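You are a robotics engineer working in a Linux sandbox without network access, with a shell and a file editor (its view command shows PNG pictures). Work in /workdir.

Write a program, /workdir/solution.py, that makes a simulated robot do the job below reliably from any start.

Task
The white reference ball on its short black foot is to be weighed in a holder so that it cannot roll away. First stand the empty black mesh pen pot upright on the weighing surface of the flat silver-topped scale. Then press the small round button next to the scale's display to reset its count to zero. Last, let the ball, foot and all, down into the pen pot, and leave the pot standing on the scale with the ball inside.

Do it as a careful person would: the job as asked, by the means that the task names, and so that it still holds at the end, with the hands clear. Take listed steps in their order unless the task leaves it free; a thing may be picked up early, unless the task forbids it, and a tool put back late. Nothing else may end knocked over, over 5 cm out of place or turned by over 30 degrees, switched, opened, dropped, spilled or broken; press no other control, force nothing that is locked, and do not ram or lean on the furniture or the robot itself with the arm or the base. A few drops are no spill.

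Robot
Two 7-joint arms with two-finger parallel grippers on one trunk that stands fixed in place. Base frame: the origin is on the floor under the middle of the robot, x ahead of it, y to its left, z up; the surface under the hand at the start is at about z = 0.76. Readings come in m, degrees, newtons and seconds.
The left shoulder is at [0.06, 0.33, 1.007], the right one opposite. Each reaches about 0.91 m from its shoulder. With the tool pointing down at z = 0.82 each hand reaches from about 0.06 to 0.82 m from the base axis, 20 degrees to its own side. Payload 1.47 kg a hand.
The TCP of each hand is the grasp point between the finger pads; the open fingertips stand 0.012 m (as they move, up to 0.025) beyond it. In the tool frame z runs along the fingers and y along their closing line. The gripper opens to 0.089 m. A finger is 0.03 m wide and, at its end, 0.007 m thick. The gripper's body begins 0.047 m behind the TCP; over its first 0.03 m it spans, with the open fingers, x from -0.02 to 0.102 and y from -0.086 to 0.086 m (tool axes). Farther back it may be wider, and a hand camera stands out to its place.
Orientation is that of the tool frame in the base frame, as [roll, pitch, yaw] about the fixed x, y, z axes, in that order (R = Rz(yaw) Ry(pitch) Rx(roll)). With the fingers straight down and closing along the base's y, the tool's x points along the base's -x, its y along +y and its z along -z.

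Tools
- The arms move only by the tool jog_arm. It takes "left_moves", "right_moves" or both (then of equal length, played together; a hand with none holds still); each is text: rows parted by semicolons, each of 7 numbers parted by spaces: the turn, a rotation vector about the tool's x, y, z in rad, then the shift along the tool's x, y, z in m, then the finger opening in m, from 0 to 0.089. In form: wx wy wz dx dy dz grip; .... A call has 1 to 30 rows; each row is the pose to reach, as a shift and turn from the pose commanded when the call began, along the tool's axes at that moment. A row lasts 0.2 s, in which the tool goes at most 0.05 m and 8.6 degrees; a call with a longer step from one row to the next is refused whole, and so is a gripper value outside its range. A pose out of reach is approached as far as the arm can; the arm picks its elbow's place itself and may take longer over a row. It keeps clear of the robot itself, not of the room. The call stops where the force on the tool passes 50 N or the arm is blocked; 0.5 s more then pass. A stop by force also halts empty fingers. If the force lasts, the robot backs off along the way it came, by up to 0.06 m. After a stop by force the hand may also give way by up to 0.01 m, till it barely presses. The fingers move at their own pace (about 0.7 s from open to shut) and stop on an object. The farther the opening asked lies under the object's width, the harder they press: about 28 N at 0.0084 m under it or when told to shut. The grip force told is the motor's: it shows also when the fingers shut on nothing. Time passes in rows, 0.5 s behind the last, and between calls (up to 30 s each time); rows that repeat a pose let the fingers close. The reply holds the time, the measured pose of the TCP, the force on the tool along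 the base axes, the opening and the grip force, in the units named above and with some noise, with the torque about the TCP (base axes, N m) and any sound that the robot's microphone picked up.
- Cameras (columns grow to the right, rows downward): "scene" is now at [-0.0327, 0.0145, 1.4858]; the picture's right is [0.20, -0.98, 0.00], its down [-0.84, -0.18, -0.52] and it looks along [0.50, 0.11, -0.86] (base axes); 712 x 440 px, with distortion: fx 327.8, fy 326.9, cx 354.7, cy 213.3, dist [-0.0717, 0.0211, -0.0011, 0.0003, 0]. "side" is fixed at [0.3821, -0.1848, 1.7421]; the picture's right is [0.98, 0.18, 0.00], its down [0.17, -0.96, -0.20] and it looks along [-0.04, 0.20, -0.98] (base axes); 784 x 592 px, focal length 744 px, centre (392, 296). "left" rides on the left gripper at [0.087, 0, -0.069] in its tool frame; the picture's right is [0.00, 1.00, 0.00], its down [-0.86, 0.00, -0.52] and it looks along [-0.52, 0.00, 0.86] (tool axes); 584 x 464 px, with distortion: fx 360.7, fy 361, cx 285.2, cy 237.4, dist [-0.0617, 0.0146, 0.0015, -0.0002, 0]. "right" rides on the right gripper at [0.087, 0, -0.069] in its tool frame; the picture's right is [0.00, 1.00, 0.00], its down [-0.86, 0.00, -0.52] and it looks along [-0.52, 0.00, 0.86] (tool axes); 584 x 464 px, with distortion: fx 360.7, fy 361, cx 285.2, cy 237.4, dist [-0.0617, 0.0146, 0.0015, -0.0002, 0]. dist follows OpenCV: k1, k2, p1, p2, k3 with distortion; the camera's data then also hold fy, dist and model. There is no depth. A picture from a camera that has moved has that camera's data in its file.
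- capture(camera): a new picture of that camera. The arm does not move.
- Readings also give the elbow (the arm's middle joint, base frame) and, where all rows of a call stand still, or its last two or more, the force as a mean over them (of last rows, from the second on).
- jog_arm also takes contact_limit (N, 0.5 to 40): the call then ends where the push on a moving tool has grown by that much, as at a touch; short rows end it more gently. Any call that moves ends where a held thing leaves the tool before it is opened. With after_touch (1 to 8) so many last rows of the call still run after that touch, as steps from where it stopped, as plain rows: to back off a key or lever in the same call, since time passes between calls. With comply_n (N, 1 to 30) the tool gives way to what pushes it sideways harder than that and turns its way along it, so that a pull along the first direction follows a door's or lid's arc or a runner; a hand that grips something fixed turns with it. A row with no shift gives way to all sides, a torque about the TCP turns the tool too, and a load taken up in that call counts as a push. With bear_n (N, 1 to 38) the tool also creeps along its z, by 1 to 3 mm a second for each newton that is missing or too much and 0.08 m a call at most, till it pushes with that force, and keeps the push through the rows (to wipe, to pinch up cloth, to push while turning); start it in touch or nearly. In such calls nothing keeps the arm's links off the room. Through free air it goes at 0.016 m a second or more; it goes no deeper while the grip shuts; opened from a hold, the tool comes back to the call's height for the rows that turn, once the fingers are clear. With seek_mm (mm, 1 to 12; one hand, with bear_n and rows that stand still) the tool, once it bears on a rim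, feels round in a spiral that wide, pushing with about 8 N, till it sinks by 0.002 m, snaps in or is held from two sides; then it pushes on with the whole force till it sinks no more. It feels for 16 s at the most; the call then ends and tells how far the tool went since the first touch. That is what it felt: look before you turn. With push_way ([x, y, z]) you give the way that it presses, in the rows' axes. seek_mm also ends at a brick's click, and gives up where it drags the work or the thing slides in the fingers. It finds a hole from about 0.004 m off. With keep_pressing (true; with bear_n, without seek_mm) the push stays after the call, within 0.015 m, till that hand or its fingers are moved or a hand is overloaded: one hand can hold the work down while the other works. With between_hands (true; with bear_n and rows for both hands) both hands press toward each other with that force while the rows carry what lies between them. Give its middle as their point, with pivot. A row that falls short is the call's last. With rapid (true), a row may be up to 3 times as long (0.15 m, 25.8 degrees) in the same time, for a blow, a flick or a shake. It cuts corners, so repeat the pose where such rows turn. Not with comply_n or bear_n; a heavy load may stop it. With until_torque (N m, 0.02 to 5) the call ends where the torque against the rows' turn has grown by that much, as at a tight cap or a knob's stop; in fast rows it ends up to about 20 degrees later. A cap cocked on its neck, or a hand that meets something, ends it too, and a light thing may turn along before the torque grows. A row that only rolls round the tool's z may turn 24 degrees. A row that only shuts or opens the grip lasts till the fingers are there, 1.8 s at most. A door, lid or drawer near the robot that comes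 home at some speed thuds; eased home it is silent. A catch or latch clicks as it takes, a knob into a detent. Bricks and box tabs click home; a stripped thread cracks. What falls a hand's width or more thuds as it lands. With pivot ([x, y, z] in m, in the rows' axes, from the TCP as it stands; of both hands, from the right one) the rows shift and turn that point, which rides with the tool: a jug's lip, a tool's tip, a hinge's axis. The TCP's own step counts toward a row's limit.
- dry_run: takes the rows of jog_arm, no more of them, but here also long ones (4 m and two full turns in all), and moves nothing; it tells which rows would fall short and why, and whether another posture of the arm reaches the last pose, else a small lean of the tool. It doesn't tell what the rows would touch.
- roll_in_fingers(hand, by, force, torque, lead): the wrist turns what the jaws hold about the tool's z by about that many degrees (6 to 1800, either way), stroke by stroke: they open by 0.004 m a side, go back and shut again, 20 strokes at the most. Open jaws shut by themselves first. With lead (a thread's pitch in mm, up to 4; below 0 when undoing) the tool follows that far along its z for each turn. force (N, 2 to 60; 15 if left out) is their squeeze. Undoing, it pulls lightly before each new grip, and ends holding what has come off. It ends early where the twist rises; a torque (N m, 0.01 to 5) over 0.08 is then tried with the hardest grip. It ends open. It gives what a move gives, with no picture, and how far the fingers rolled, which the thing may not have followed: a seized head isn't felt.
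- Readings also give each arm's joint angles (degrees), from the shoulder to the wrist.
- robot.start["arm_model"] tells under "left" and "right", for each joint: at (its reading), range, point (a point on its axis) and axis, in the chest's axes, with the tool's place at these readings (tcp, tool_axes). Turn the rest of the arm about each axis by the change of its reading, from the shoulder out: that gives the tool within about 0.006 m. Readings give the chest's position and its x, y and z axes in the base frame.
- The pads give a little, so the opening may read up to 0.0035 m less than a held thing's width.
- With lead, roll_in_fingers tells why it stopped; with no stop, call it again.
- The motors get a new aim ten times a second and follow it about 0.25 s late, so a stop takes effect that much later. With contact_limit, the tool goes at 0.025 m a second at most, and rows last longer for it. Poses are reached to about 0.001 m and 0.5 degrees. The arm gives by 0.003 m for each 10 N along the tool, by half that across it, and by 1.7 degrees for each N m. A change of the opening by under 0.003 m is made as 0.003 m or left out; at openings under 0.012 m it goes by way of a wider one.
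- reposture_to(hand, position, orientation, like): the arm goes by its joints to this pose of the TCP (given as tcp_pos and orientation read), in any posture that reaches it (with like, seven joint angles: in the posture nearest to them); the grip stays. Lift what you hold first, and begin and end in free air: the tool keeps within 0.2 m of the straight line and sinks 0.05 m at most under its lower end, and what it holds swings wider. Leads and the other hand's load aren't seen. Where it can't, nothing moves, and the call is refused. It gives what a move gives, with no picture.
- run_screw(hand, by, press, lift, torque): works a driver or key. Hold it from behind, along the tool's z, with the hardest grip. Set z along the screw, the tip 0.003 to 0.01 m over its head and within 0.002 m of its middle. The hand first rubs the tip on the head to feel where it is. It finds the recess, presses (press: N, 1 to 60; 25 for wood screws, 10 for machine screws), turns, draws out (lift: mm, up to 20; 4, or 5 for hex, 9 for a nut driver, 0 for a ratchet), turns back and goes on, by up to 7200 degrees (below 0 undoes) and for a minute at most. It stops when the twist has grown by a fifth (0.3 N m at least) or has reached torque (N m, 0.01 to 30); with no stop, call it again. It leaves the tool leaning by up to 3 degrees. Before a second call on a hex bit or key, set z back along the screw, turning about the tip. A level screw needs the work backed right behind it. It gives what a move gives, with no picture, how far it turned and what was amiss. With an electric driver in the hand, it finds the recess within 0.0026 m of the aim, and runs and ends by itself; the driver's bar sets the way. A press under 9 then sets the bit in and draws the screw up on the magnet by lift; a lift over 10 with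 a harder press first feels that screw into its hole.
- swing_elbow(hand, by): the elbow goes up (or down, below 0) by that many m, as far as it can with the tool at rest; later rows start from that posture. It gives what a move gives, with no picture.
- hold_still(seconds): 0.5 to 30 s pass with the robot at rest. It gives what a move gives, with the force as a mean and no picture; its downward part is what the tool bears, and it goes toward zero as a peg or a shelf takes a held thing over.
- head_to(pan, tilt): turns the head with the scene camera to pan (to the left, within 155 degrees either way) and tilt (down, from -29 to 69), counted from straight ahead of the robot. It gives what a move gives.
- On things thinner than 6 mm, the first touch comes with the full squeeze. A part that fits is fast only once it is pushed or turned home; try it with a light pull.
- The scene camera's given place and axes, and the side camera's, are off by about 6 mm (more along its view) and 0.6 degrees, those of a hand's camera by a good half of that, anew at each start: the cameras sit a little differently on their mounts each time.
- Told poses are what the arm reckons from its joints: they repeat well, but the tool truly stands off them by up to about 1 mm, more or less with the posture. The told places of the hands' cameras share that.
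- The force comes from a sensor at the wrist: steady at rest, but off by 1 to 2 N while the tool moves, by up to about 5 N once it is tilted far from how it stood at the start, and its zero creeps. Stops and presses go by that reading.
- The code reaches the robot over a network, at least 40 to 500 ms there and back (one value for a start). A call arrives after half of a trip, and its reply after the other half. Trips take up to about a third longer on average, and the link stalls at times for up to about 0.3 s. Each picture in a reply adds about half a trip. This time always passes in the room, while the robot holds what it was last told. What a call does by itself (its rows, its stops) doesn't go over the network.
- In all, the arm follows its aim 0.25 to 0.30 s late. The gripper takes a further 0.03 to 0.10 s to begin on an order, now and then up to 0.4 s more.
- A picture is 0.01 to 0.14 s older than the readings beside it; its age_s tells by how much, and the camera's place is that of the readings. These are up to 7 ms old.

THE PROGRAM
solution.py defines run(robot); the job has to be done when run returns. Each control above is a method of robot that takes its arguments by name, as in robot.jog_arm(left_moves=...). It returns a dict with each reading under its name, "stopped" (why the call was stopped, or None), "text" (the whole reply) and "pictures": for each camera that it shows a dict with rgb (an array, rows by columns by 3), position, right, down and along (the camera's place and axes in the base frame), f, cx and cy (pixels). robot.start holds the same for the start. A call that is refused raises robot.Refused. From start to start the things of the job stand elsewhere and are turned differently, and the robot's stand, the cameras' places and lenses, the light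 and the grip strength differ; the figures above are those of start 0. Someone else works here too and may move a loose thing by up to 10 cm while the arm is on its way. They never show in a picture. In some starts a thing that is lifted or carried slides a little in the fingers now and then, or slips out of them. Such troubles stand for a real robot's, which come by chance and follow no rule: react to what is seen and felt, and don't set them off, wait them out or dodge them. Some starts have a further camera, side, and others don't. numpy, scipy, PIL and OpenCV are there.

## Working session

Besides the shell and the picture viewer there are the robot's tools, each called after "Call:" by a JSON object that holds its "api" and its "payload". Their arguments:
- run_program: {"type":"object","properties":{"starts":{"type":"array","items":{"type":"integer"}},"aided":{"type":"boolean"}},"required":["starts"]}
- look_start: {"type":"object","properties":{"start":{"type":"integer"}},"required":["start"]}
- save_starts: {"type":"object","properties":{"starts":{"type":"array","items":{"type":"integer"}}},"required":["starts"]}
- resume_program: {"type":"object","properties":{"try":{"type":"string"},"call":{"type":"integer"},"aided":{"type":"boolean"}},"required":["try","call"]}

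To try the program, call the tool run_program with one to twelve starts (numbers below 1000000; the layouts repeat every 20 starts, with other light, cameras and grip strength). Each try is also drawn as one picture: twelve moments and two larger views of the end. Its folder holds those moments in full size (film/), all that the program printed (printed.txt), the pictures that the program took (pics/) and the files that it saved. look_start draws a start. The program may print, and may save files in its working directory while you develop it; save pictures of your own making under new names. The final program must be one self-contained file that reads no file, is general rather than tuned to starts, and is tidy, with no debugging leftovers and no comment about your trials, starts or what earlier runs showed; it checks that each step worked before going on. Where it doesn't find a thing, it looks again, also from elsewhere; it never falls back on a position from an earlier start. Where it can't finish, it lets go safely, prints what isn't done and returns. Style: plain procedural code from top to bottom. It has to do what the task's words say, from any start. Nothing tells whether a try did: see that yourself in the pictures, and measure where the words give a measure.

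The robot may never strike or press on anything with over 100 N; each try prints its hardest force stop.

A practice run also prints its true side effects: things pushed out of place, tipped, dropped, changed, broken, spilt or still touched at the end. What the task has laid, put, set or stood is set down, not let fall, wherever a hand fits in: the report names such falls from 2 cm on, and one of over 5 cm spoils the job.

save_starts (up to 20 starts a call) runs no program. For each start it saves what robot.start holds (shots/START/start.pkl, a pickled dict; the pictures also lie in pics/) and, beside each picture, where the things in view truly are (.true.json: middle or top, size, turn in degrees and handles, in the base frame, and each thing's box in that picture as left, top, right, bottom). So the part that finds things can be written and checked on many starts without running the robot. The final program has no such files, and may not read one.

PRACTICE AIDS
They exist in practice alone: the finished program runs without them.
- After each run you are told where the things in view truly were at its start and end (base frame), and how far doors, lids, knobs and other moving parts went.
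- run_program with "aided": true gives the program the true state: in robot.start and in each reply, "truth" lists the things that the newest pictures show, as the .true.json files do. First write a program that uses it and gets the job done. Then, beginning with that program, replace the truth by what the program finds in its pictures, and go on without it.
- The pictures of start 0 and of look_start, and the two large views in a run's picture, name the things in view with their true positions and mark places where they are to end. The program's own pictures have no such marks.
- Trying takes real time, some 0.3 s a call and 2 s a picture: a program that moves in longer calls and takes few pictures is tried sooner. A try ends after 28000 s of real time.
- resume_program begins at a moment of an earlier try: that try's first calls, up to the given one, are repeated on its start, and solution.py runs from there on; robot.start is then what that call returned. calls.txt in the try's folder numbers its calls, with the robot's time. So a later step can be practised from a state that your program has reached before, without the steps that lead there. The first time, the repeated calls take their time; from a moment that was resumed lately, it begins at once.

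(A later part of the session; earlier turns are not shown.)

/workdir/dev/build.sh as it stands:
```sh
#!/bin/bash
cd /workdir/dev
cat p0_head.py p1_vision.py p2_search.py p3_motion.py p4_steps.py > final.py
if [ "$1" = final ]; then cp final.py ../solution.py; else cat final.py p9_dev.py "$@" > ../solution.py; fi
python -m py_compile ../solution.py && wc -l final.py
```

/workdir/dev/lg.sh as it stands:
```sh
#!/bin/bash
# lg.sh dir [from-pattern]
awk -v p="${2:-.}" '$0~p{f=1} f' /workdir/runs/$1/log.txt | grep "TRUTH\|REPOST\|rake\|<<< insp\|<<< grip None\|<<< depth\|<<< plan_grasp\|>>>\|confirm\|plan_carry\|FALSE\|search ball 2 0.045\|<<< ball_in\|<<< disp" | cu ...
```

```bash
cd /workdir; cd dev && ./build.sh final; cat ../solution.py
```

```text
894 final.py
"""Stand the pen pot on the scale, zero the scale, and let the reference ball down into the pot.

Things are found by laying their known outlines over the edges in the hand cameras' pictures.
The pose of the pot is its bottom's middle and its axis, that of the ball is the
ball's middle and the way from foot to ball, that of the scale is its top's middle
and the way from its display to its far end: six numbers each, in the base frame.
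"""
import contextlib

import cv2
import numpy as np
from scipy.spatial.transform import Rotation

UP = np.array([0.0, 0.0, 1.0])
RANDOM = np.random.default_rng(0)

# Sizes in metres. Places on the scale are (away from the user, to the left, up).
TABLE = 0.76
WORK_MIDDLE, WORK_REACH = (0.48, 0.0), (0.24, 0.55)
SCALE_HALF = np.array([0.110, 0.085])
SCALE_HEIGHT = 0.018
PAN = (0.018, 0.0, 0.0)
BUTTON = (-0.086, -0.055, 0.003)
DISPLAY = (-0.0868, 0.0, 0.0005)
POT_RADIUS = 0.040
POT_HEIGHT = 0.098
BALL_RADIUS = 0.015
BALL_HEIGHT = 0.0445
FOOT_RADIUS = 0.0165

# The robot. POSTURE is an arm's joint angles with the elbow high and the hand at a lookout.
# The shut fingertips stand SHUT_TIP past the TCP; the knuckles, too wide to enter the pot, lie KNUCKLES behind it.
SIDES = {"left": 1, "right": -1}
DOWN = Rotation.from_euler("xyz", [180, 0, 180], degrees=True)
POSTURE = [30, -31, -8, 123, -4, 87, -156]
WRIST_STOP = np.radians(-25)
OPEN = 0.089
SHUT_TIP = 0.024
KNUCKLES = 0.0225
TRAVEL_HEIGHT = TABLE + 0.19
LOOKOUTS = ((0.36, 0.22, 1.10), (0.47, 0.16, 1.06), (0.32, 0.38, 1.04), (0.29, 0.16, 1.02))


class Unfinished(Exception):
    """The job can't go on; the text says why."""


# ---------------------------------------------------------------- geometry

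def unit(vectors):
    return vectors / np.maximum(np.linalg.norm(vectors, axis=-1, keepdims=True), 1e-9)


def dot(a, b):
    return (a * b).sum(-1, keepdims=True)


def angle_between(a, b):
    return float(np.degrees(np.arccos(np.clip(unit(a) @ unit(b), -1, 1))))


def direction(tilt, heading):
    """The unit vector that leans from the vertical by tilt toward heading (degrees)."""
    tilt, heading = np.radians([tilt, heading])
    return np.array([np.sin(tilt) * np.cos(heading), np.sin(tilt) * np.sin(heading), np.cos(tilt)])


def on_scale(scale, place):
    """The point in the base frame of a place on the scale."""
    ahead = unit(scale[..., 3:])
    return scale[..., :3] + place[0] * ahead + place[1] * np.cross(UP, ahead) + place[2] * UP


def outside_scale(scale, points):
    """How far points lie outside the scale's footprint; below 0 within it."""
    ahead = unit(scale[3:])
    beyond = np.abs((points - scale[:3]) @ np.array([ahead, np.cross(UP, ahead)]).T) - SCALE_HALF
    return np.linalg.norm(np.maximum(beyond, 0), axis=-1) + np.minimum(beyond.max(-1), 0)


# ---------------------------------------------------------------- pictures

def make_view(picture, shift=0.0):
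    """A picture with its camera's data, the camera's place corrected by shift."""
    return {"rgb": np.asarray(picture["rgb"], np.float32),
            "eye": np.array(picture["position"], float) + shift,
            "axes": np.array([picture["right"], picture["down"], picture["along"]], float),
            "focal": np.array([picture["f"], picture.get("fy", picture["f"])]),
            "middle": np.array([picture["cx"], picture["cy"]]),
            "dist": picture.get("dist", np.zeros(5)),
            "edges": {}}


def project(view, points):
    local = (points - view["eye"]) @ view["axes"].T
    depth = np.maximum(local[..., 2], 1e-3)
    x, y = local[..., 0] / depth, local[..., 1] / depth
    k1, k2, p1, p2, k3 = view["dist"]
    r = np.minimum(x * x + y * y, 2.5)
    stretch = 1 + r * (k1 + r * (k2 + r * k3))
    lens = np.stack([x * stretch + 2 * p1 * x * y + p2 * (r + 2 * x * x),
                     y * stretch + 2 * p2 * x * y + p1 * (r + 2 * y * y)], -1)
    return lens * view["focal"] + view["middle"]


def sample(image, pixels):
    pixels = np.clip(pixels, -9, 9999).astype(np.float32)
    return np.concatenate([cv2.remap(image, pixels[first:first + 30000], None, cv2.INTER_LINEAR)
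                           for first in range(0, len(pixels), 30000)])


def edges(view, blur):
    """The gradient of the most telling colour channel, evened out so that faint edges count too."""
    if blur not in view["edges"]:
        smooth = cv2.GaussianBlur(view["rgb"], (0, 0), blur)
        slope = np.stack([cv2.Sobel(smooth, -1, 1, 0), cv2.Sobel(smooth, -1, 0, 1)], -1) * (blur / 8)
        size = np.linalg.norm(slope, axis=-1, keepdims=True)
        best = size.argmax(2)[:, :, None]
        view["edges"][blur] = np.take_along_axis(slope / (size + 8), best, 2)[:, :, 0].astype(np.float32)
    return view["edges"][blur]


# ---------------------------------------------------------------- outlines
# An outline takes a view and many poses and gives curves as (points, a point on the
# inner side, shade, weight). The shade is 1 where the inner side is the darker one,
# -1 where it is the brighter one and 0 where it may be either.

def arc(middle, first, second, radius, start, end, pieces):
    angles = np.radians(np.linspace(start, end, pieces + 1))[None, :, None]
    return middle[:, None] + radius * (np.cos(angles) * first[:, None] + np.sin(angles) * second[:, None])


def line(start, end, pieces):
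    return np.linspace(start, end, pieces + 1, axis=1)


def facing(view, point, axis):
    """Unit vectors across an axis, toward the camera and sideways, and whether it looks from above."""
    side = unit(np.cross(axis, view["eye"] - point) + 1e-9)
    return np.cross(side, axis), side, dot(view["eye"] - point, axis) > 0


def finger_outline(view, shifts):
    """The open fingers in the tool frame, as seen by a camera that sits off its place by shifts."""
    borders = [((-0.014, 0, -0.018), (-0.014, 0, 0.008), 12), ((-0.010, 0, 0.0115), (0.010, 0, 0.0115), 8),
               ((0.015, 0.003, 0.0117), (0.015, 0.0065, 0.0117), 4),
               ((0.015, 0.0075, 0.010), (0.015, 0.0075, -0.001), 6),
               ((0.015, 0.0086, -0.006), (0.015, 0.0086, -0.020), 8)]
    curves = []
    for mirror in (np.array([1, 1, 1]), np.array([1, -1, 1])):
        pad = np.array([0, view["opening"] / 2, 0]) * mirror - shifts
        curves += [(line(pad + start * mirror, pad + end * mirror, pieces),
                    pad + (0.005, 0.002, -0.005) * mirror, 1, 1) for start, end, pieces in borders]
    return curves


def scale_outline(view, poses):
    middle, ahead = poses[:, :3], unit(poses[:, 3:])
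    left = np.cross(UP, ahead)
    length, width, corner = 0.1096, 0.084, 0.020
    display, button = on_scale(poses, DISPLAY), on_scale(poses, BUTTON)
    curves = [(arc(button, ahead, left, 0.0085, 0, 360, 10), button, 0, 1)]
    for sign in (-1, 1):
        for centre, out, along, pieces, shade in (
                (middle, length * ahead, (width - corner) * left, 8, 0),
                (middle, width * left, (length - corner) * ahead, 10, 0),
                (display, 0.012 * ahead, 0.028 * left, 7, -1),
                (display, 0.030 * left, 0.010 * ahead, 5, -1)):
            curves.append((line(centre + sign * out - along, centre + sign * out + along, pieces), centre, shade, 1))
        for other in (-1, 1):
            pivot = on_scale(poses, (sign * (length - corner), other * (width - corner), 0))
            curves.append((arc(pivot, sign * ahead, other * left, corner, 0, 90, 3), middle, 0, 1))
    return curves


def pot_outline(view, poses):
    """The dark bands round the pot's foot and rim, and its two flanks."""
    bottom, axis = poses[:, :3], unit(poses[:, 3:])
    curves = []
    for low, high, pieces in ((0.002, 0.009, 9), (0.0905, 0.097, 12)):
        near, side, from_above = facing(view, bottom + high * axis, axis)
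        nearer = bottom + axis * np.where(from_above, high, low)
        farther = bottom + axis * np.where(from_above, low, high)
        curves += [(arc(nearer, near, side, 0.039, 100, 260, pieces), nearer, 1, 1),
                   (arc(farther, near, side, 0.0383, 105, 255, pieces), farther, -1, 1),
                   (arc(nearer, near, side, 0.040, -70, 70, pieces * 2 // 3), nearer, -1, 1),
                   (arc(farther, near, side, 0.041, -80, 80, pieces), farther, 1, 1)]
    inward = np.clip(POT_RADIUS / np.maximum(dot(view["eye"] - bottom, near), 1e-6), 0, 1)
    for sign in (-1, 1):
        flank = bottom + 0.0397 * (inward * near + sign * np.sqrt(1 - inward ** 2) * side)
        curves.append((line(flank + 0.01 * axis, flank + 0.088 * axis, 7), bottom + 0.05 * axis, 1, 1))
    return curves


def sphere_outline(view, poses):
    """The ball alone, light on a darker ground."""
    ray = unit(poses[:, :3] - view["eye"])
    across = unit(np.cross(ray, view["axes"][1]))
    return [(arc(poses[:, :3], across, np.cross(ray, across), BALL_RADIUS, 0, 360, 24), poses[:, :3], -1, 1)]


def foot_frame(view, poses):
    """The middle of the ball's foot and its axis, followed by how it faces the camera."""
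    axis = unit(poses[:, 3:])
    foot = poses[:, :3] - (BALL_HEIGHT - 0.003) * axis
    return (foot, axis) + facing(view, foot, axis)


def foot_outline(view, poses):
    """The near side of the ball's foot, which shows plainly even between the fingers."""
    foot, axis, near, side, from_above = foot_frame(view, poses)
    return [(arc(foot - axis * np.where(from_above, 0.0025, -0.0025), near, side, FOOT_RADIUS, -90, 90, 9), foot, 1, 1)]


def ball_shading(view, poses):
    """1 where the picture is light at the ball's place and dark grey at its foot's, down to 0 where it isn't."""
    foot, _, near, side, _ = foot_frame(view, poses)
    light = arc(poses[:, :3], view["axes"][:1], view["axes"][1:2], 0.008, 0, 270, 3)
    light = sample(view["rgb"], project(view, light)).min((1, 2))
    dark = np.median(sample(view["rgb"], project(view, arc(foot, near, side, 0.0135, -70, 70, 2))), axis=1)
    return np.clip((light - dark.mean(1) - 15) / 40, 0, 1) * np.clip((55 - np.ptp(dark, axis=1)) / 20, 0, 1)


def in_line(view, points, middle, normal, radius):
    """Which pieces of a curve lie on a line of sight that meets a disc."""
    rays, offset = (points[:, 1:] + points[:, :-1]) / 2 - view["eye"], (middle - view["eye"])[:, None]
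    hits = rays * dot(offset, normal[:, None]) / (dot(rays, normal[:, None]) + 1e-9)
    return np.linalg.norm(hits - offset, axis=-1) < radius


def ball_outline(view, poses):
    """The ball, its foot and its stem, less what they hide of each other.

    The ball's own edge weighs little against the table, which may come out just as white.
    """
    middle = poses[:, :3]
    foot, axis, near, side, from_above = foot_frame(view, poses)
    face = foot + axis * np.where(from_above, 0.0025, -0.0025)
    parts = foot_outline(view, poses) + [(arc(face, near, side, FOOT_RADIUS, 90, 270, 9), foot, 1, 1)]
    for out in (side, -side):
        stem, flank = foot + 0.004 * out, foot + FOOT_RADIUS * out
        parts += [(line(stem + 0.006 * axis, stem + 0.026 * axis, 4), foot + 0.015 * axis, 0, 2),
                  (line(flank - 0.001 * axis, flank + 0.001 * axis, 2), foot, 1, 2)]
    weights = [weight * ~(from_above & in_line(view, points, middle, middle - view["eye"], BALL_RADIUS))
               for points, _, _, weight in parts]
    parts += sphere_outline(view, poses)
    weights.append(np.where(in_line(view, parts[-1][0], face, axis, FOOT_RADIUS), 1.5 * from_above, 0.6))
    share = (ball_shading(view, poses) / np.hstack(weights).mean(1))[:, None]
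    return [part[:3] + (share * weight,) for part, weight in zip(parts, weights)]


# ---------------------------------------------------------------- fitting

def support(views, outline, poses, blur):
    """For each pose, how well the pictures' edges bear out the outline: about 0 to 0.8."""
    total = np.zeros(len(poses))
    for view in views:
        for first in range(0, len(poses), 2000):
            pieces = []
            for points, inner, shade, weight in outline(view, poses[first:first + 2000]):
                pixels = project(view, points)
                middles = (pixels[:, 1:] + pixels[:, :-1]) / 2
                along = unit(np.diff(pixels, axis=1))
                out = along[..., ::-1] * (1, -1)
                out *= np.sign(dot(middles - project(view, inner)[:, None], out))
                slope = sample(edges(view, blur), middles)
                across = dot(slope, out)[..., 0]
                pieces.append(weight * ((shade * across if shade else abs(across)) - abs(dot(slope, along)[..., 0])))
            total[first:first + 2000] += np.hstack(pieces).mean(1)
    return total / len(views)


def refine(views, outline, pose, spread, blurs=(3.0, 1.2)):
    """Climb from pose to the best fit nearby, trying poses about spread away; gives (support, pose)."""
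    spread = np.array(spread, float)
    for blur in blurs:
        middle, scatter = pose, np.diag(spread ** 2)
        for _ in range(2 * np.count_nonzero(spread) + 2):
            tries = RANDOM.multivariate_normal(middle, scatter, 32 * np.count_nonzero(spread))
            tries[0] = pose
            supports = support(views, outline, tries, blur)
            elite = tries[np.argsort(-supports)[:len(tries) // 6]]
            scatter = 0.3 * scatter + 0.55 * (elite - middle).T @ (elite - middle) / len(elite)
            pose, middle = elite[0], elite.mean(0)
        spread = spread / 2.5
    return supports.max(), pose


def camera_shift(picture, position, rotation, opening):
    """How far a hand's camera sits off its told place (tool frame), from where it sees the open fingers."""
    view = make_view(picture)
    view.update(eye=rotation.inv().apply(view["eye"] - position), axes=rotation.inv().apply(view["axes"]),
                opening=opening)
    return max((refine([view], finger_outline, np.zeros(3), [0.005] * 3, (6.0, 3.0, 1.2)) for _ in range(3)),
               key=lambda found: found[0])


# ---------------------------------------------------------------- searching a picture
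# outline, in_hand: how the thing shows on the table and between the fingers.
# step: the search grid's width. faint, plain: the support that it needs where it is expected, and elsewhere.
# tilts: how it may rest after a fall. rings: (place on its axis, radius) of its surface.
# holds: (place on its axis, how far beyond the TCP) where it may be gripped, best first.
# hovers: how far off the hand looks before it grips. tip: how far the fingers then reach past the TCP.
# opening, squeeze: the fingers' opening before the grip and for it. slack: how far it may slide in the grip.

THINGS = {
    "scale": {"outline": scale_outline, "step": 0.008, "faint": 0.30, "plain": 0.36},
    "pot": {"outline": pot_outline, "in_hand": pot_outline, "step": 0.003, "faint": 0.12, "plain": 0.15,
            "tilts": (15,), "rings": ((0, POT_RADIUS), (POT_HEIGHT / 2, POT_RADIUS), (POT_HEIGHT, POT_RADIUS)),
            "holds": ((POT_HEIGHT - 0.030, 0), (POT_HEIGHT - 0.015, 0)), "hovers": (0.09, 0.06), "tip": 0.015,
< truncated lines 312-563 >
...rance(job, grasps, hand_points(name)) < 0.002)] = np.inf
    for best in np.argsort(cost)[:40]:
        hover = backed_off(grasps[best], thing["hovers"][0])
        way = over_the_top(hand_pose(job, hand), hover, TRAVEL_HEIGHT)[1:] + [grasps[best]]
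        if (cost[best] < np.inf
                and clearance(job, np.linspace(hover, grasps[best], 10), hand_points(name)).min() >= 0.002
                and reachable(job, hand, way)):
            return grasps[best]
    return None


def plan_carry(job, hand, name, held, spot):
    """The stops of a low, clear and reachable way that ends with the held thing just above spot.

    What lies farther off than spot is first drawn toward the robot, away from the things at the back.
    The thing ends upright if its grip allows, the hand leaning out to its own side, which keeps the
    forearm high. Otherwise it ends with its top toward the robot, ready for a better grip.
    """
    start, ahead = hand_pose(job, hand), job["scale"][3:]
    drawn = shifted(start, -max((start[:3] - spot) @ ahead, 0) * ahead)
    rotation, cargo = orientation(start), surface_points(name, held[None], 12)[0]
    if can_raise(np.degrees(np.arctan2(held[3], -held[5]))):
        rotation = turn_between(rotation.apply(held[3:]), UP) * rotation
    rotations = Rotation.from_euler("z", np.arange(0, 360, 15)[:, None], degrees=True) * rotation
    origin = spot + UP * rotation.apply(held[:3] - cargo)[:, 2].max()
    goals = make_pose(hand, origin - rotations.apply(held[:3]), rotations)
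    cost = SIDES[hand] * rotations.apply(UP)[:, 1] + rotations.apply(held[3:]) @ ahead
    for goal in goals[np.argsort(cost + 0.1 * np.abs(goals[:, 5] - start[5]))]:
        for height in np.arange(max(start[2], goal[2]), TRAVEL_HEIGHT + 0.06, 0.015):
            stops = [at_height(start, height)] + over_the_top(drawn, goal, height)
            if clearance(job, way_through(stops, 20), np.vstack([hand_points(name), cargo])).min() > 0.004:
                if reachable(job, hand, stops):
                    return stops
                break
    return None


# ---------------------------------------------------------------- looking

def look(job, hand):
    picture = job["robot"].capture(camera=hand)["pictures"][hand]
    return make_view(picture, orientation(hand_pose(job, hand)).apply(job["shift"][hand]))


def to_lookout(job, hand):
    job["opening"][hand] = OPEN
    if travel(job, hand, pointing_down(np.multiply(LOOKOUTS[job["lookout"]], (1, SIDES[hand], 1)))):
        keep_posture(job, hand)


def calibrate(job):
    """Learn from the open fingers in its picture how each hand's camera sits on its mount."""
    for hand in SIDES:
        to_lookout(job, hand)
    for hand in SIDES:
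        opening, pose = set_fingers(job, hand, OPEN), hand_pose(job, hand)
        picture = job["robot"].capture(camera=hand)["pictures"][hand]
        fit, shift = camera_shift(picture, pose[:3], orientation(pose), opening)
        job["shift"][hand] = shift * (fit > 0.35)


def survey(job, lookout):
    """Take both hands up to a pair of lookouts, the lower hand first, and look over the table."""
    job["lookout"] = lookout
    for hand in sorted(SIDES, key=lambda hand: hand_pose(job, hand)[2]):
        to_lookout(job, hand)
    job["views"] = [look(job, hand) for hand in SIDES]


def find(job, name):
    """Search the whole table for a thing, from one pair of lookouts after the other."""
    for lookout in np.roll(range(len(LOOKOUTS)), -job["misses"][name]):
        if lookout != job["lookout"]:
            survey(job, lookout)
        for any_way in (False, True):
            fit, pose = max((search([view], name, job["scale"], WORK_MIDDLE, WORK_REACH, any_way)
                             for view in job["views"]), key=lambda found: found[0])
            if fit >= THINGS[name]["plain"]:
                job[name] = search(job["views"], name, None, pose, 0.008, any_way)[1] if name == "scale" else pose
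                return
    raise Unfinished(f"the {name} is nowhere to be seen")


def confirm(job, view, name, within):
    """Whether a thing is seen within so far of where it was last; if so, its place is brought up to date."""
    spread = (0.004, 0.004, 0, 0, 0, 0)
    fit, pose = refine([view], THINGS[name]["outline"], job[name], spread, (5.0, 1.2))
    if fit < THINGS[name]["faint"] or np.linalg.norm(pose[:3] - job[name][:3]) > within:
        return False
    job[name] = pose
    return True


def stands_upright(pose):
    return angle_between(pose[3:], UP) < 4


def inspect(job, hand, name):
    """Look at a thing from two sides to learn how it stands or lies; True if both pictures show it."""
    thing, views = THINGS[name], []
    for side in (0.045, -0.045):
        offset = (0.04 * (job["misses"][name] % 3 - 1), side * SIDES[hand], 0)
        travel(job, hand, at_height(pointing_down(job[name][:3] + offset), TRAVEL_HEIGHT + 0.01))
        views.append(look(job, hand))
    fit, pose = search(views, name, job["scale"], job[name], 0.05)
    if fit < 0.4:
        fallen_fit, fallen = search(views, name, job["scale"], job[name], 0.045, any_way=True)
        if fallen_fit > max(fit + 0.05, 0.35) and angle_between(fallen[3:], UP) > min(thing["tilts"]) / 2.5:
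            fit, pose = fallen_fit, fallen
    if fit < thing["faint"] or min(support([view], thing["outline"], pose[None], 1.2)[0] for view in views) < fit / 2:
        return False
    rested = settle(name, pose[None], job["scale"])[0]
    job[name] = rested if abs(rested[2] - pose[2]) < 0.006 else pose
    return True


def depth_in_hand(job, hand, name, held):
    """How much farther along the fingers than held (its pose in the tool frame) a thing is seen to be."""
    pose, depths = hand_pose(job, hand), np.arange(-0.008, 0.04, 0.0005)
    rotation = orientation(pose)
    poses = np.c_[pose[:3] + rotation.apply(held[:3] + depths[:, None] * UP),
                  np.tile(rotation.apply(held[3:]), (len(depths), 1))]
    return depths[support([look(job, hand)], THINGS[name]["in_hand"], poses, 2.0).argmax()]


# ---------------------------------------------------------------- handling

def nearer_hand(job, point):
    return "left" if np.cross(job["scale"][3:], point[:3] - job["scale"][:3])[2] > 0 else "right"


def holds(job, hand, name):
    width, force = job["reading"][hand + "_grip_width"], job["reading"][hand + "_gripper_force"]
    return force > 5 and abs(width - THINGS[name]["width"]) < 0.004


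def let_go(job, hand, name):
    """Open the fingers round a thing and draw the hand back along them."""
    set_fingers(job, hand, THINGS[name]["opening"])
    job["held"] = None
    move(job, hand, backed_off(hand_pose(job, hand), 0.06), 0.02)


def set_down(job, hand, name):
    """Lower what the hand holds till it is felt to rest, and let go of it."""
    if holds(job, hand, name):
        move(job, hand, at_height(hand_pose(job, hand), TABLE + 0.02), 0.003, limit=3)
    let_go(job, hand, name)


def rake_ball(job, hand):
    """Draw a fallen ball away from the scale or the pot, where it leaves the fingers no room."""
    outward = np.array([0, SIDES[hand], 0])
    job["opening"][hand] = THINGS["ball"]["opening"]
    for rise in np.arange(0.02, 0.03, 0.001):
        start = np.r_[job["ball"][:3] + 0.007 * outward + rise * UP, -0.2 * SIDES[hand], 0, 0]
        way = np.array([shifted(start, 0.03 * UP), start, shifted(start, 0.055 * outward)])
        if clearance(job, way, hand_points("ball")).min() > 0.003:
            if travel(job, hand, way[0]) and move(job, hand, way[1], 0.01, limit=3):
                move(job, hand, way[2], 0.004, limit=4)
            return


def count_miss(job, name):
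    job["misses"][name] += 1
    if job["misses"][name] == 2 * len(LOOKOUTS):
        raise Unfinished(f"the {name} is nowhere that a hand can take it")


def grip(job, hand, name):
    """Close the hand on a thing; gives the thing's pose in the tool frame, or None if it isn't gripped."""
    thing = THINGS[name]
    wanted = inspect(job, hand, name) and not (name == "pot" and pot_on_pan(job))
    grasp = plan_grasp(job, hand, name) if wanted else None
    if grasp is None:
        count_miss(job, name)
        if wanted and name == "ball" and not stands_upright(job["ball"]):
            rake_ball(job, hand)
        return None
    offset = shifted(grasp, -job[name][:3])
    job["opening"][hand] = thing["opening"]
    for distance, way in zip(thing["hovers"], (travel, move)):
        arrived = way(job, hand, backed_off(shifted(offset, job[name][:3]), distance))
        if not (arrived and confirm(job, look(job, hand), name, 0.004)):
            return None
    grasp = shifted(offset, job[name][:3])
    move(job, hand, backed_off(grasp, thing["hovers"][-1] - 0.003))
    if move(job, hand, grasp, 0.01, limit=4):
        set_fingers(job, hand, thing["squeeze"])
    if not holds(job, hand, name):
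        let_go(job, hand, name)
        count_miss(job, name)
        return None
    job["held"], job["misses"][name] = (hand, name), 0
    to_tool = orientation(hand_pose(job, hand)).inv()
    return np.r_[to_tool.apply(job[name][:3] - hand_pose(job, hand)[:3]), to_tool.apply(job[name][3:])]


def bring_beside_scale(job, hand, name):
    """Pick a thing up and bring it, low over the table, next to the pan; gives its pose in the tool frame.

    A thing that has slid, or that isn't held along its axis, is set down there for a new grip; this
    gives None, as does any other mishap.
    """
    held = grip(job, hand, name)
    if held is None:
        return None
    depth = depth_in_hand(job, hand, name, held)
    job[name] = None
    spot = on_scale(job["scale"], (PAN[0], SIDES[hand] * (SCALE_HALF[1] + 0.065), 0.012))
    stops = plan_carry(job, hand, name, held, spot)
    if stops and follow(job, hand, stops, 0.02) and holds(job, hand, name):
        if stands_upright(-held) and depth_in_hand(job, hand, name, held) - depth < THINGS[name]["slack"]:
            return held
    set_down(job, hand, name)
    return None


# ---------------------------------------------------------------- the job's steps

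def pot_on_pan(job):
    return stands_upright(job["pot"]) and np.linalg.norm(job["pot"][:3] - on_scale(job["scale"], PAN)) < 0.025


def stand_pot(job):
    hand = nearer_hand(job, job["pot"])
    held = bring_beside_scale(job, hand, "pot")
    if held is None:
        return
    job["zeroed"] = False
    beside, watcher = hand_pose(job, hand), "left" if hand == "right" else "right"
    if confirm(job, look(job, watcher), "scale", 0.008):
        over_pan = at_height(shifted(beside, on_scale(job["scale"], PAN) - beside[:3]), beside[2])
        if not (move(job, hand, over_pan, 0.02, limit=3) and confirm(job, look(job, watcher), "scale", 0.012)):
            move(job, hand, beside, 0.02, limit=4)
    set_down(job, hand, "pot")


def sees_zero(job):
    """Read the display from several places, since a lamp's reflection may hide it."""
    for hand, offset in (("left", (0, 0.17, 0.2)), ("left", (-0.06, 0.22, 0.18)), ("right", (0, -0.2, 0.2))):
        travel(job, hand, pointing_down(on_scale(job["scale"], np.add(DISPLAY, offset))))
        view = look(job, hand)
        if confirm(job, view, "scale", 0.02) and display_shows_zero(view, job["scale"]):
            return True
        to_lookout(job, hand)
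    return False


def zero_scale(job):
    hand = nearer_hand(job, on_scale(job["scale"], BUTTON))
    job["opening"][hand] = 0
    travel(job, hand, pointing_down(on_scale(job["scale"], np.add(BUTTON, (-0.02, 0, 0.09)))))
    if not confirm(job, look(job, hand), "scale", 0.008):
        return
    touch = pointing_down(on_scale(job["scale"], BUTTON) + SHUT_TIP * UP)
    pressed = (move(job, hand, shifted(touch, 0.01 * UP))
               and not move(job, hand, shifted(touch, -0.01 * UP), 0.002, limit=8))
    to_lookout(job, hand)
    job["zeroed"] = pressed and sees_zero(job)


def lower_ball(job):
    hand = nearer_hand(job, job["ball"])
    held = bring_beside_scale(job, hand, "ball")
    if held is None:
        return
    beside = hand_pose(job, hand)
    rim = job["pot"][2] + POT_HEIGHT
    raised = at_height(beside, rim + 0.018 + BALL_HEIGHT + held[2])
    job["offered"] = True
    if (follow(job, hand, [raised, shifted(raised, (job["pot"][:3] - raised[:3]) * (1, 1, 0))])
            and confirm(job, look(job, hand), "pot", 0.012)):
        over_pot = np.r_[job["pot"][:2], raised[2:]]
        if follow(job, hand, [over_pot, at_height(over_pot, rim - KNUCKLES + 0.016)], 0.03):
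            move(job, hand, at_height(over_pot, rim - KNUCKLES - 0.01), 0.003, limit=2)
            if holds(job, hand, "ball") and hand_pose(job, hand)[2] < rim - KNUCKLES + 0.008:
                move(job, hand, shifted(hand_pose(job, hand), 0.003 * UP))
                set_fingers(job, hand, THINGS["ball"]["width"] + 0.0035)
                job["held"] = None
    move(job, hand, at_height(hand_pose(job, hand), raised[2]), 0.02)
    if job["held"] and holds(job, hand, "ball"):
        follow(job, hand, [raised, beside])
        set_down(job, hand, "ball")
    job["held"] = None


def ball_in_pot(job):
    """Look down into the pot, from two places if need be."""
    for hand, ahead in (("left", 0.04), ("right", 0.01)):
        travel(job, hand, pointing_down(job["pot"][:3] + (ahead, 0, POT_HEIGHT + 0.11)))
        view = look(job, hand)
        to_lookout(job, hand)
        if pot_shows_ball(view, job["pot"]):
            return True
    return False


def do_job(job):
    """Look over the table and take the step that is due, till the ball is seen in the pot."""
    calibrate(job)
    for _ in range(20):
        survey(job, 0)
        find(job, "scale")
        find(job, "pot")
        job["placed"] = pot_on_pan(job)
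        if not job["placed"]:
            stand_pot(job)
        elif job["offered"] and ball_in_pot(job):
            return
        elif not job["zeroed"]:
            zero_scale(job)
        else:
            find(job, "ball")
            lower_ball(job)
    raise Unfinished("a step keeps failing")


def run(robot):
    job = {"robot": robot, "reading": robot.start, "opening": dict.fromkeys(SIDES, OPEN), "held": None,
           "shift": {}, "views": [], "lookout": 0, "misses": dict.fromkeys(THINGS, 0),
           "scale": None, "pot": None, "ball": None, "placed": False, "zeroed": False, "offered": False}
    try:
        do_job(job)
        print("Done: the pot stands on the zeroed scale with the ball inside.")
    except (Unfinished, robot.Refused) as reason:
        left_undone = ["standing the pot on the scale"] * (not job["placed"])
        left_undone += ["zeroing the scale"] * (not job["zeroed"]) + ["letting the ball into the pot"]
        print(f"Not done: {', '.join(left_undone)} ({reason}).")
        if job["held"]:
            set_down(job, *job["held"])
        for hand in SIDES:
            to_lookout(job, hand)
```

```bash
cd /workdir; sed -n 305,570p solution.py
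```

```text
THINGS = {
    "scale": {"outline": scale_outline, "step": 0.008, "faint": 0.30, "plain": 0.36},
    "pot": {"outline": pot_outline, "in_hand": pot_outline, "step": 0.003, "faint": 0.12, "plain": 0.15,
            "tilts": (15,), "rings": ((0, POT_RADIUS), (POT_HEIGHT / 2, POT_RADIUS), (POT_HEIGHT, POT_RADIUS)),
            "holds": ((POT_HEIGHT - 0.030, 0), (POT_HEIGHT - 0.015, 0)), "hovers": (0.09, 0.06), "tip": 0.015,
            "opening": OPEN, "squeeze": 0.068, "width": 0.079, "slack": 0.006},
    "ball": {"outline": ball_outline, "in_hand": foot_outline, "step": 0.004, "faint": 0.22, "plain": 0.28,
             "tilts": (65, 92, 118), "rings": ((-BALL_HEIGHT, FOOT_RADIUS), (-0.005, 0.0145), (0.005, 0.0145)),
             "holds": ((0, 0.0155), (0, 0.018)), "hovers": (0.065, 0.035), "tip": 0.0225,
             "opening": 0.05, "squeeze": 0.027, "width": 0.0295, "slack": 0.003},
}


def surface_points(name, poses, pieces):
    origin, axis = poses[:, :3], unit(poses[:, 3:])
    side = unit(np.cross(axis, UP) + (1e-6, 0, 0))
    return np.hstack([arc(origin + along * axis, side, np.cross(axis, side), radius, 0, 360, pieces)
                      for along, radius in THINGS[name]["rings"]])


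def settle(name, poses, scale):
    """The poses, raised or lowered till the thing rests on the table or on the scale."""
    if name == "scale":
        return np.c_[poses[:, :2], np.full(len(poses), TABLE + SCALE_HEIGHT), poses[:, 3:]]
    points = surface_points(name, poses, 4 if name == "ball" else 12)
    floor = TABLE + SCALE_HEIGHT * (outside_scale(scale, points) < 0)
    return np.c_[poses[:, :3] + UP * (floor - points[..., 2]).max(1, keepdims=True), poses[:, 3:]]


def in_picture(view, points):
    pixels = project(view, points)
    return np.all((pixels > 5) & (pixels < np.array(view["rgb"].shape[1::-1]) - 5), axis=-1)


def candidates(views, name, scale, spots, any_way):
    """The poses of a thing at spots: as it is meant to stand, or else any way it may have come to rest."""
    if name == "scale":
        postures = [(90, heading) for heading in (range(0, 360, 6) if any_way else range(-18, 19, 6))]
    elif any_way:
        postures = [(tilt, heading) for tilt in THINGS[name]["tilts"] for heading in range(0, 360, 15)]
        near_edge = spots[np.abs(outside_scale(scale, spots)) < 0.045]
    else:
        postures = [(0, 0)]
    found = [np.zeros((0, 6))]
    for tilt, heading in postures:
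        places = near_edge if 0 < tilt < 85 or tilt > 95 else spots
        if len(places):
            poses = settle(name, np.c_[places, np.tile(direction(tilt, heading), (len(places), 1))], scale)
            if name == "ball":
                poses = poses[np.max([ball_shading(view, poses) for view in views], axis=0) > 0.3]
            found.append(poses)
    return np.vstack(found)


def search(views, name, scale, middle, reach, any_way=False):
    """The best fit of a thing within reach (x, y) of middle; gives (support, pose)."""
    outline, step = THINGS[name]["outline"], THINGS[name]["step"]
    x, y = np.meshgrid(*(m + np.arange(-r, r + step / 2, step) for m, r in zip(middle, np.ones(2) * reach)))
    spots = np.c_[x.ravel(), y.ravel(), np.full(x.size, TABLE + 0.03)]
    poses = candidates(views, name, scale, spots[np.any([in_picture(view, spots) for view in views], axis=0)], any_way)
    if not len(poses):
        return 0.0, None
    distance = min(np.linalg.norm(poses[:, :3].mean(0) - view["eye"]) for view in views)
    blur = max(round(1.2 * step * views[0]["focal"][0] / distance) / 2, 1.5)
    poses = poses[np.argsort(-support(views, outline, poses, blur))]
    if name == "scale":
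        spread = (step, step, 0, 0.04, 0.04, 0)
    elif any_way:
        spread = (step, step, step * (len(views) > 1), 0.08, 0.08, 0)
    else:
        spread = (step, step, 0, 0, 0, 0)
    fits = []
    while len(poses) and len(fits) < 5:
        fits.append(refine(views, outline, poses[0], spread, (blur, 1.2)))
        poses = poses[np.linalg.norm((poses - poses[0]) * (1, 1, 1, 0.03, 0.03, 0.03), axis=1) > 0.015]
    fit, pose = max(fits, key=lambda found: found[0])
    return fit, np.r_[pose[:3], unit(pose[3:])]


def pot_shows_ball(view, pot):
    """Whether a picture from above shows the ball, standing or lying, anywhere on the pot's floor."""
    across = np.arange(-0.03, 0.03, 0.0015)
    places = np.stack(np.meshgrid(across, across, (BALL_RADIUS + 0.002, BALL_HEIGHT + 0.002)), -1).reshape(-1, 3)
    places = places[np.linalg.norm(places[:, :2], axis=1) < 0.03]
    return support([view], sphere_outline, pot[:3] + places, 2.0).max() > 0.5


def display_shows_zero(view, scale):
    """Whether the display's writing is as short as "0 g"; it is centred, so more digits widen it."""
    along, across = np.meshgrid(np.arange(-8, 8.1, 0.5), np.arange(-25, 25.1, 0.5), indexing="ij")
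    points = on_scale(scale, (DISPLAY[0] + along[..., None] / 1000, across[..., None] / 1000, DISPLAY[2]))
    grey = sample(view["rgb"], project(view, points)).mean(2)
    ink = np.percentile(grey, 80) - grey.min(0)
    written = across[0][ink > 0.45 * ink.max()]
    return bool(ink.max() > 50 and -17 < written.min() < -9 and 9 < written.max() < 17)


# ---------------------------------------------------------------- moving the hands
# A hand's pose is six numbers too: its TCP, its lean from straight down (x and y of a
# rotation vector) and its yaw, which is counted so that it never crosses the wrist's stop.

def orientation(poses):
    return Rotation.from_rotvec(poses[..., 3:] * (1, 1, 0)) * Rotation.from_rotvec(poses[..., 3:] * UP) * DOWN


def make_pose(hand, position, rotation):
    back = -rotation.apply(UP)
    lean = unit(np.cross(UP, back)) * np.arccos(np.clip(back[..., 2:], -1, 1))
    yaw = (Rotation.from_rotvec(lean).inv() * rotation * DOWN.inv()).as_rotvec()[..., 2:]
    yaw = SIDES[hand] * ((SIDES[hand] * yaw - WRIST_STOP) % (2 * np.pi) + WRIST_STOP)
    return np.concatenate([position, lean[..., :2], yaw], -1)


def pointing_down(position):
    return np.r_[position, 0, 0, 0]


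def shifted(pose, by):
    return np.r_[pose[:3] + by, pose[3:]]


def at_height(pose, height):
    return shifted(pose, (height - pose[2]) * UP)


def backed_off(pose, distance):
    return shifted(pose, -distance * orientation(pose).apply(UP))


def hand_pose(job, hand):
    rotation = Rotation.from_euler("xyz", job["reading"][hand + "_orientation"], degrees=True)
    return make_pose(hand, np.array(job["reading"][hand + "_tcp_pos"]), rotation)


def rows_through(job, hand, poses):
    """The argument of jog_arm or dry_run that takes a hand through poses."""
    start = hand_pose(job, hand)
    to_tool = orientation(start).inv()
    turns = (to_tool * orientation(poses)).as_rotvec()
    for turn, before in zip(turns[1:], turns):
        if turn @ before < -1:
            turn -= 2 * np.pi * unit(turn)
    rows = np.c_[turns, to_tool.apply(poses[:, :3] - start[:3]), np.full(len(poses), job["opening"][hand])]
    return {hand + "_moves": ";".join(" ".join(f"{value:.5f}" for value in row) for row in rows)}


def move(job, hand, goal, step=0.04, limit=None):
    """Go straight to goal, or till a touch of limit newtons; True if the hand arrives unhindered."""
    guard = {"contact_limit": limit} if limit else {}
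    while True:
        start = hand_pose(job, hand)
        turn = np.linalg.norm(goal[3:5] - start[3:5]) + abs(goal[5] - start[5])
        count = int(max(np.linalg.norm(goal[:3] - start[:3]) / step, np.degrees(turn) / 7.5)) + 1
        poses = np.linspace(start, goal, count + 1)[1:23]
        job["reading"] = job["robot"].jog_arm(**rows_through(job, hand, poses), **guard)
        miss = hand_pose(job, hand) - poses[-1]
        if job["reading"]["stopped"] or np.linalg.norm(miss[:3]) > 0.005 or np.linalg.norm(miss[3:]) > 0.06:
            return False
        if len(poses) == count:
            return True


def set_fingers(job, hand, opening):
    """Open or shut the fingers with the hand at rest; gives the opening that they reach."""
    job["opening"][hand] = opening
    job["reading"] = job["robot"].jog_arm(**rows_through(job, hand, np.array([hand_pose(job, hand)] * 2)))
    return job["reading"][hand + "_grip_width"]


def over_the_top(start, goal, height):
    """The stops of a way that rises to height, crosses and sinks to goal."""
    return [at_height(start, max(start[2], height)), at_height(goal, max(goal[2], height)), goal]


def follow(job, hand, stops, step=0.04):
    for stop in stops:
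        if np.abs(stop - hand_pose(job, hand))[:3].max() > 0.0015 or np.abs(stop - hand_pose(job, hand)).max() > 0.02:
            if not move(job, hand, stop, step):
                return False
    return True


def travel(job, hand, goal):
    """Take the empty hand to goal, above whatever stands on the table."""
    return follow(job, hand, over_the_top(hand_pose(job, hand), goal, TRAVEL_HEIGHT))


def keep_posture(job, hand):
    """Elbow and wrist drift as the hand turns and leans, which costs reach: bring them back if need be."""
    reading, robot = job["reading"], job["robot"]
    if np.abs(np.subtract(reading[hand + "_joint angles"], POSTURE)).max() > 25:
        with contextlib.suppress(robot.Refused):
            job["reading"] = robot.reposture_to(hand=hand, position=reading[hand + "_tcp_pos"],
                                                orientation=reading[hand + "_orientation"], like=POSTURE)


def way_through(stops, pieces):
    return np.vstack([np.linspace(start, end, pieces + 1)[1:] for start, end in zip(stops, stops[1:])])


def reachable(job, hand, stops):
    poses = way_through([hand_pose(job, hand)] + stops, 7)
    return "short" not in job["robot"].dry_run(**rows_through(job, hand, poses))["text"]


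# ---------------------------------------------------------------- planning

def hand_points(name):
    """Points over the fingers, knuckles, body and wrist of a hand that is opened for a thing (tool frame)."""
    pad, tip = THINGS[name]["opening"] / 2, THINGS[name]["tip"]
    boxes = (((-0.015, 0.015, 3), (pad, pad + 0.008, 2), (tip - 0.035, tip, 3)),
             ((-0.015, 0.015, 3), (pad, pad + 0.023, 2), (-0.047, tip - 0.035, 3)),
             ((-0.020, 0.102, 7), (0, pad + 0.042, 5), (-0.077, -0.047, 2)),
             ((-0.050, 0.102, 6), (0, 0.055, 3), (-0.250, -0.090, 5)))
    half = np.vstack([np.stack(np.meshgrid(*(np.linspace(*span) for span in box)), -1).reshape(-1, 3)
                      for box in boxes])
    return np.vstack([half, half * (1, -1, 1)])


def clearance(job, poses, points):
    """For each pose of a hand, how far points that ride with it stay off the table, the scale and the pot."""
    points = poses[:, None, :3] + points @ orientation(poses).as_matrix().transpose(0, 2, 1)
    height = points[..., 2] - TABLE
    gaps = [height, np.maximum(outside_scale(job["scale"], points), height - SCALE_HEIGHT)]
    if job["pot"] is not None:
        offset, axis = points - job["pot"][:3], job["pot"][3:]
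        gaps.append(np.maximum(np.linalg.norm(np.cross(offset, axis), axis=-1) - POT_RADIUS,
                               np.abs(offset @ axis - POT_HEIGHT / 2) - POT_HEIGHT / 2))
    return np.min(gaps, axis=(0, 2))


def turn_between(axis, other):
    return Rotation.from_rotvec(unit(np.cross(axis, other)) * np.radians(angle_between(axis, other)))


def can_raise(slant):
    """Whether a thing gripped at this slant can be stood upright with the hand clear of the table."""
    return (slant > -43) & (slant < 73)


def plan_grasp(job, hand, name):
    """A clear and reachable grip across the thing's axis, with the tool as near to that axis as may be.

    The slant is the angle between the two; a positive one has the camera on top once the thing is
    upright. The hand leans as little as it can, and rather toward the robot, where the table is free.
    After a miss it tries another yaw.
    """
    thing, origin, axis = THINGS[name], job[name][:3], job[name][3:]
    hold, spin, slant = (part.ravel() for part in np.meshgrid(range(2), range(0, 360, 15), range(-120, 121, 5)))
    spin = spin + np.degrees(np.arctan2(axis[1], axis[0]))
    along, beyond = np.array(thing["holds"])[hold].T[..., None]
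    rotations = turn_between(UP, axis) * Rotation.from_euler("ZY", np.c_[spin, slant], degrees=True) * DOWN
    grasps = make_pose(hand, origin + along * axis - beyond * rotations.apply(UP), rotations)
    lean, yaw = np.degrees(np.linalg.norm(grasps[:, 3:5], axis=1)), SIDES[hand] * np.degrees(grasps[:, 5])
    cost = np.abs(slant) + 30 * ~can_raise(slant) + 3 * lean - 85 * rotations.apply(UP) @ job["scale"][3:]
    cost += 15 * hold + 0.05 * np.abs(yaw - 45 * (job["misses"][name] % 3))
    cost[(lean > 50) | (clearance(job, grasps, hand_points(name)) < 0.002)] = np.inf
    for best in np.argsort(cost)[:40]:
        hover = backed_off(grasps[best], thing["hovers"][0])
        way = over_the_top(hand_pose(job, hand), hover, TRAVEL_HEIGHT)[1:] + [grasps[best]]
        if (cost[best] < np.inf
                and clearance(job, np.linspace(hover, grasps[best], 10), hand_points(name)).min() >= 0.002
                and reachable(job, hand, way)):
            return grasps[best]
    return None
```

```bash
cd /workdir; ./dev/lg.sh 020_start64 DROPPED 130 2>&1 | head -90
```

```text
 112.3 >>> set_down
 123.0    TRUTH reference sphere [0.532, 0.141, 0.775] tilt 91
 123.0 >>> lower_ball
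 144.8   search ball 2 0.045 True fit 0.45 [ 0.5209  0.1492  0.7693 -0.7845  0.6197 -0.0255] err [ 0.6 -1.1 -5.3] tilt 91/91 5.6s
 144.8 <<< inspect True
 144.8 <<< plan_grasp [ 0.5205  0.1494  0.7873 -0.0158 -0.02    5.6146]
 159.9   confirm ball fit 0.49 moved [-0.9  0.2] err [-0.3 -1.  -5.3] tilt 91/91
 160.9   confirm ball fit 0.56 moved [ 0.1 -0.8] err [-0.2 -1.8 -5.3] tilt 91/91
 165.7 <<< depth_in_hand 0.0015000000000000083
 165.7 plan_carry [array([  0.519,   0.149,   0.824,  -0.733,  -1.078, 321.401]), array([  0.519,   0.149,   0.824,  -0.733,  -1.0
 167.9 >>> set_down
 171.4 move l [0.5377 0.1531 0.7874] [ -1.  -1. 322.] miss [0.2 0.2 7.4] lim 3 F [0.2, -0.1, -0.1] w 0.0291 j [ 23  22  -3 121   2
 185.2    TRUTH reference sphere [0.549, 0.144, 0.775] tilt 92
 185.2 >>> lower_ball
 212.7   search ball 2 0.045 True fit 0.46 [ 0.5373  0.1517  0.7719 -0.7958  0.6051 -0.0257] err [ 0.2 -1.4 -2.7] tilt 91/92 1.4s
 212.7 <<< inspect True
 212.7 <<< plan_grasp [ 0.5328  0.1551  0.7898 -0.2268 -0.2983  5.6331]
 227.3   confirm ball fit 0.39 moved [-3.6  1.6] err [-3.4  0.2  0.7] tilt 91/92
 228.4   confirm ball fit 0.13 moved [-0.2  0.5] err [-3.6  0.6  0.7] tilt 91/92
 228.4 <<< grip None
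 243.2 REPOSTURE left [96.0, -53.6, -43.1, 120.1, -34.0, 102.0, -121.1] [31.4, -30.5, -8.0, 123.1, -4.1, 87.3, -155.6] None
 243.2 >>> lower_ball
 263.9   search ball 2 0.045 True fit 0.46 [ 0.5382  0.1516  0.769  -0.7959  0.6049 -0.0249] err [ 1.1 -1.4 -5.6] tilt 91/92 1.4s
 263.9 <<< inspect True
 263.9 <<< plan_grasp [ 0.5378  0.1519  0.787  -0.015  -0.0198  2.4918]
 272.0   confirm ball fit 0.44 moved [-3.7  3.9] err [-2.6  2.5 -5.6] tilt 91/92
 272.0 <<< grip None
 278.1 >>> lower_ball
 300.8   search ball 2 0.045 True fit 0.46 [ 0.5376  0.1521  0.7714 -0.7973  0.6031 -0.0265] err [ 0.5 -1.  -3.2] tilt 92/92 2.1s
 300.8 <<< inspect True
 300.8 <<< plan_grasp [ 0.533   0.1555  0.7897 -0.2266 -0.2996  5.6356]
 316.8   confirm ball fit 0.40 moved [-4.2  1.2] err [-3.7  0.2  0.7] tilt 92/92
 316.8 <<< grip None
 331.5 REPOSTURE left [94.0, -52.2, -42.6, 120.5, -33.0, 100.8, -122.4] [31.1, -30.6, -7.6, 123.3, -4.1, 87.0, -155.4] None
 331.5 >>> lower_ball
 350.7   search ball 2 0.045 True fit 0.45 [ 0.5365  0.1529  0.7723 -0.7987  0.6012 -0.0258] err [-0.5 -0.2 -2.3] tilt 91/92 1.3s
 350.7 <<< inspect True
 350.7 <<< plan_grasp [ 0.5319  0.1563  0.7898 -0.2255 -0.2995  5.6379]
 365.6   confirm ball fit 0.39 moved [-2.8  0.8] err [-3.4  0.6  0.7] tilt 91/92
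 366.8   confirm ball fit 0.18 moved [0.  0.7] err [-3.4  1.3  0.7] tilt 91/92
 366.8 <<< grip None
 381.4 REPOSTURE left [79.0, -42.8, -37.5, 121.5, -24.4, 94.6, -132.1] [31.3, -30.3, -7.9, 123.0, -4.0, 87.5, -155.1] None
 381.4 >>> lower_ball
 399.5   search ball 2 0.045 True fit 0.47 [ 0.5386  0.1518  0.7674 -0.7976  0.6027 -0.0234] err [ 1.6 -1.3 -7.2] tilt 91/92 1.5s
 399.5 <<< inspect True
 399.5 <<< plan_grasp [ 0.5383  0.152   0.7854 -0.0141 -0.0187  2.4945]
 407.9   confirm ball fit 0.44 moved [-4.3  3.6] err [-2.7  2.3 -7.2] tilt 91/92
 407.9 <<< grip None
 414.1 >>> lower_ball
 433.7   search ball 2 0.045 True fit 0.44 [ 0.5368  0.1513  0.7713 -0.7983  0.6017 -0.0246] err [-0.2 -1.7 -3.3] tilt 91/92 2.0s
 433.7 <<< inspect True
 433.7 <<< plan_grasp [ 0.5323  0.1547  0.7898 -0.2249 -0.2984  5.6373]
 448.9   confirm ball fit 0.40 moved [-3.  2.] err [-3.3  0.4  0.8] tilt 91/92
 450.8   confirm ball fit 0.24 moved [0.2 0.4] err [-3.1  0.8  0.8] tilt 91/92
 456.0 <<< depth_in_hand 0.005000000000000011
 456.0 plan_carry [array([  0.529,   0.158,   0.84 , -12.655, -17.134, 323.038]), array([  0.529,   0.158,   0.84 , -12.655, -17.1
 466.3 >>> set_down
 469.2 move l [0.5357 0.1666 0.8132] [-69.  -9.  98.] miss [-0.3 -0.3 33.2] lim 3 F [1.5, -1.0, 1.2] w 0.0291 j [  -4   30   -2  1
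 480.4 REPOSTURE left [4.4, -31.2, 11.0, 123.0, 6.0, 87.6, -166.3] [31.3, -30.8, -8.1, 123.0, -4.0, 87.4, -155.3] None
 480.4    TRUTH reference sphere [0.539, 0.151, 0.789] tilt 0
 480.4 >>> lower_ball
 489.6 <<< inspect True
 489.6 <<< plan_grasp [ 0.5355  0.1508  0.82    0.     -0.      0.    ]
 492.9   confirm ball fit 0.41 moved [1.6 0.4] err [-2.   0.2  0.5] tilt 0/0
 494.0   confirm ball fit 0.37 moved [-1.3  0.3] err [-3.2  0.5  0.5] tilt 0/0
 498.8 <<< depth_in_hand -0.0029999999999999957
 498.8 plan_carry [array([ 0.536,  0.152,  0.85 , -0.2  ,  0.1  ,  0.1  ]), array([ 0.536,  0.152,  0.85 , -0.2  ,  0.1  ,  0.1  ]
 500.8    TRUTH reference sphere [0.541, 0.152, 0.82] tilt 0
 500.8 <<< depth_in_hand -0.0029999999999999957
 503.8    TRUTH reference sphere [0.542, 0.004, 0.923] tilt 0
 503.8   confirm pot fit 0.22 moved [-2.8 -2.8] err [-2.4  0.3  0. ] tilt 0/0
 508.4 move l [0.5352 0.0012 0.8534] [-0.  0. -0.] miss [-0.4 -0.1  9.9] lim 2 F [0.0, -0.1, 0.0] w 0.0295 j [  38   28   -4   99 
 515.1    TRUTH reference sphere [0.539, -0.003, 0.811] tilt 0
 528.2 <<< ball_in_pot True
```

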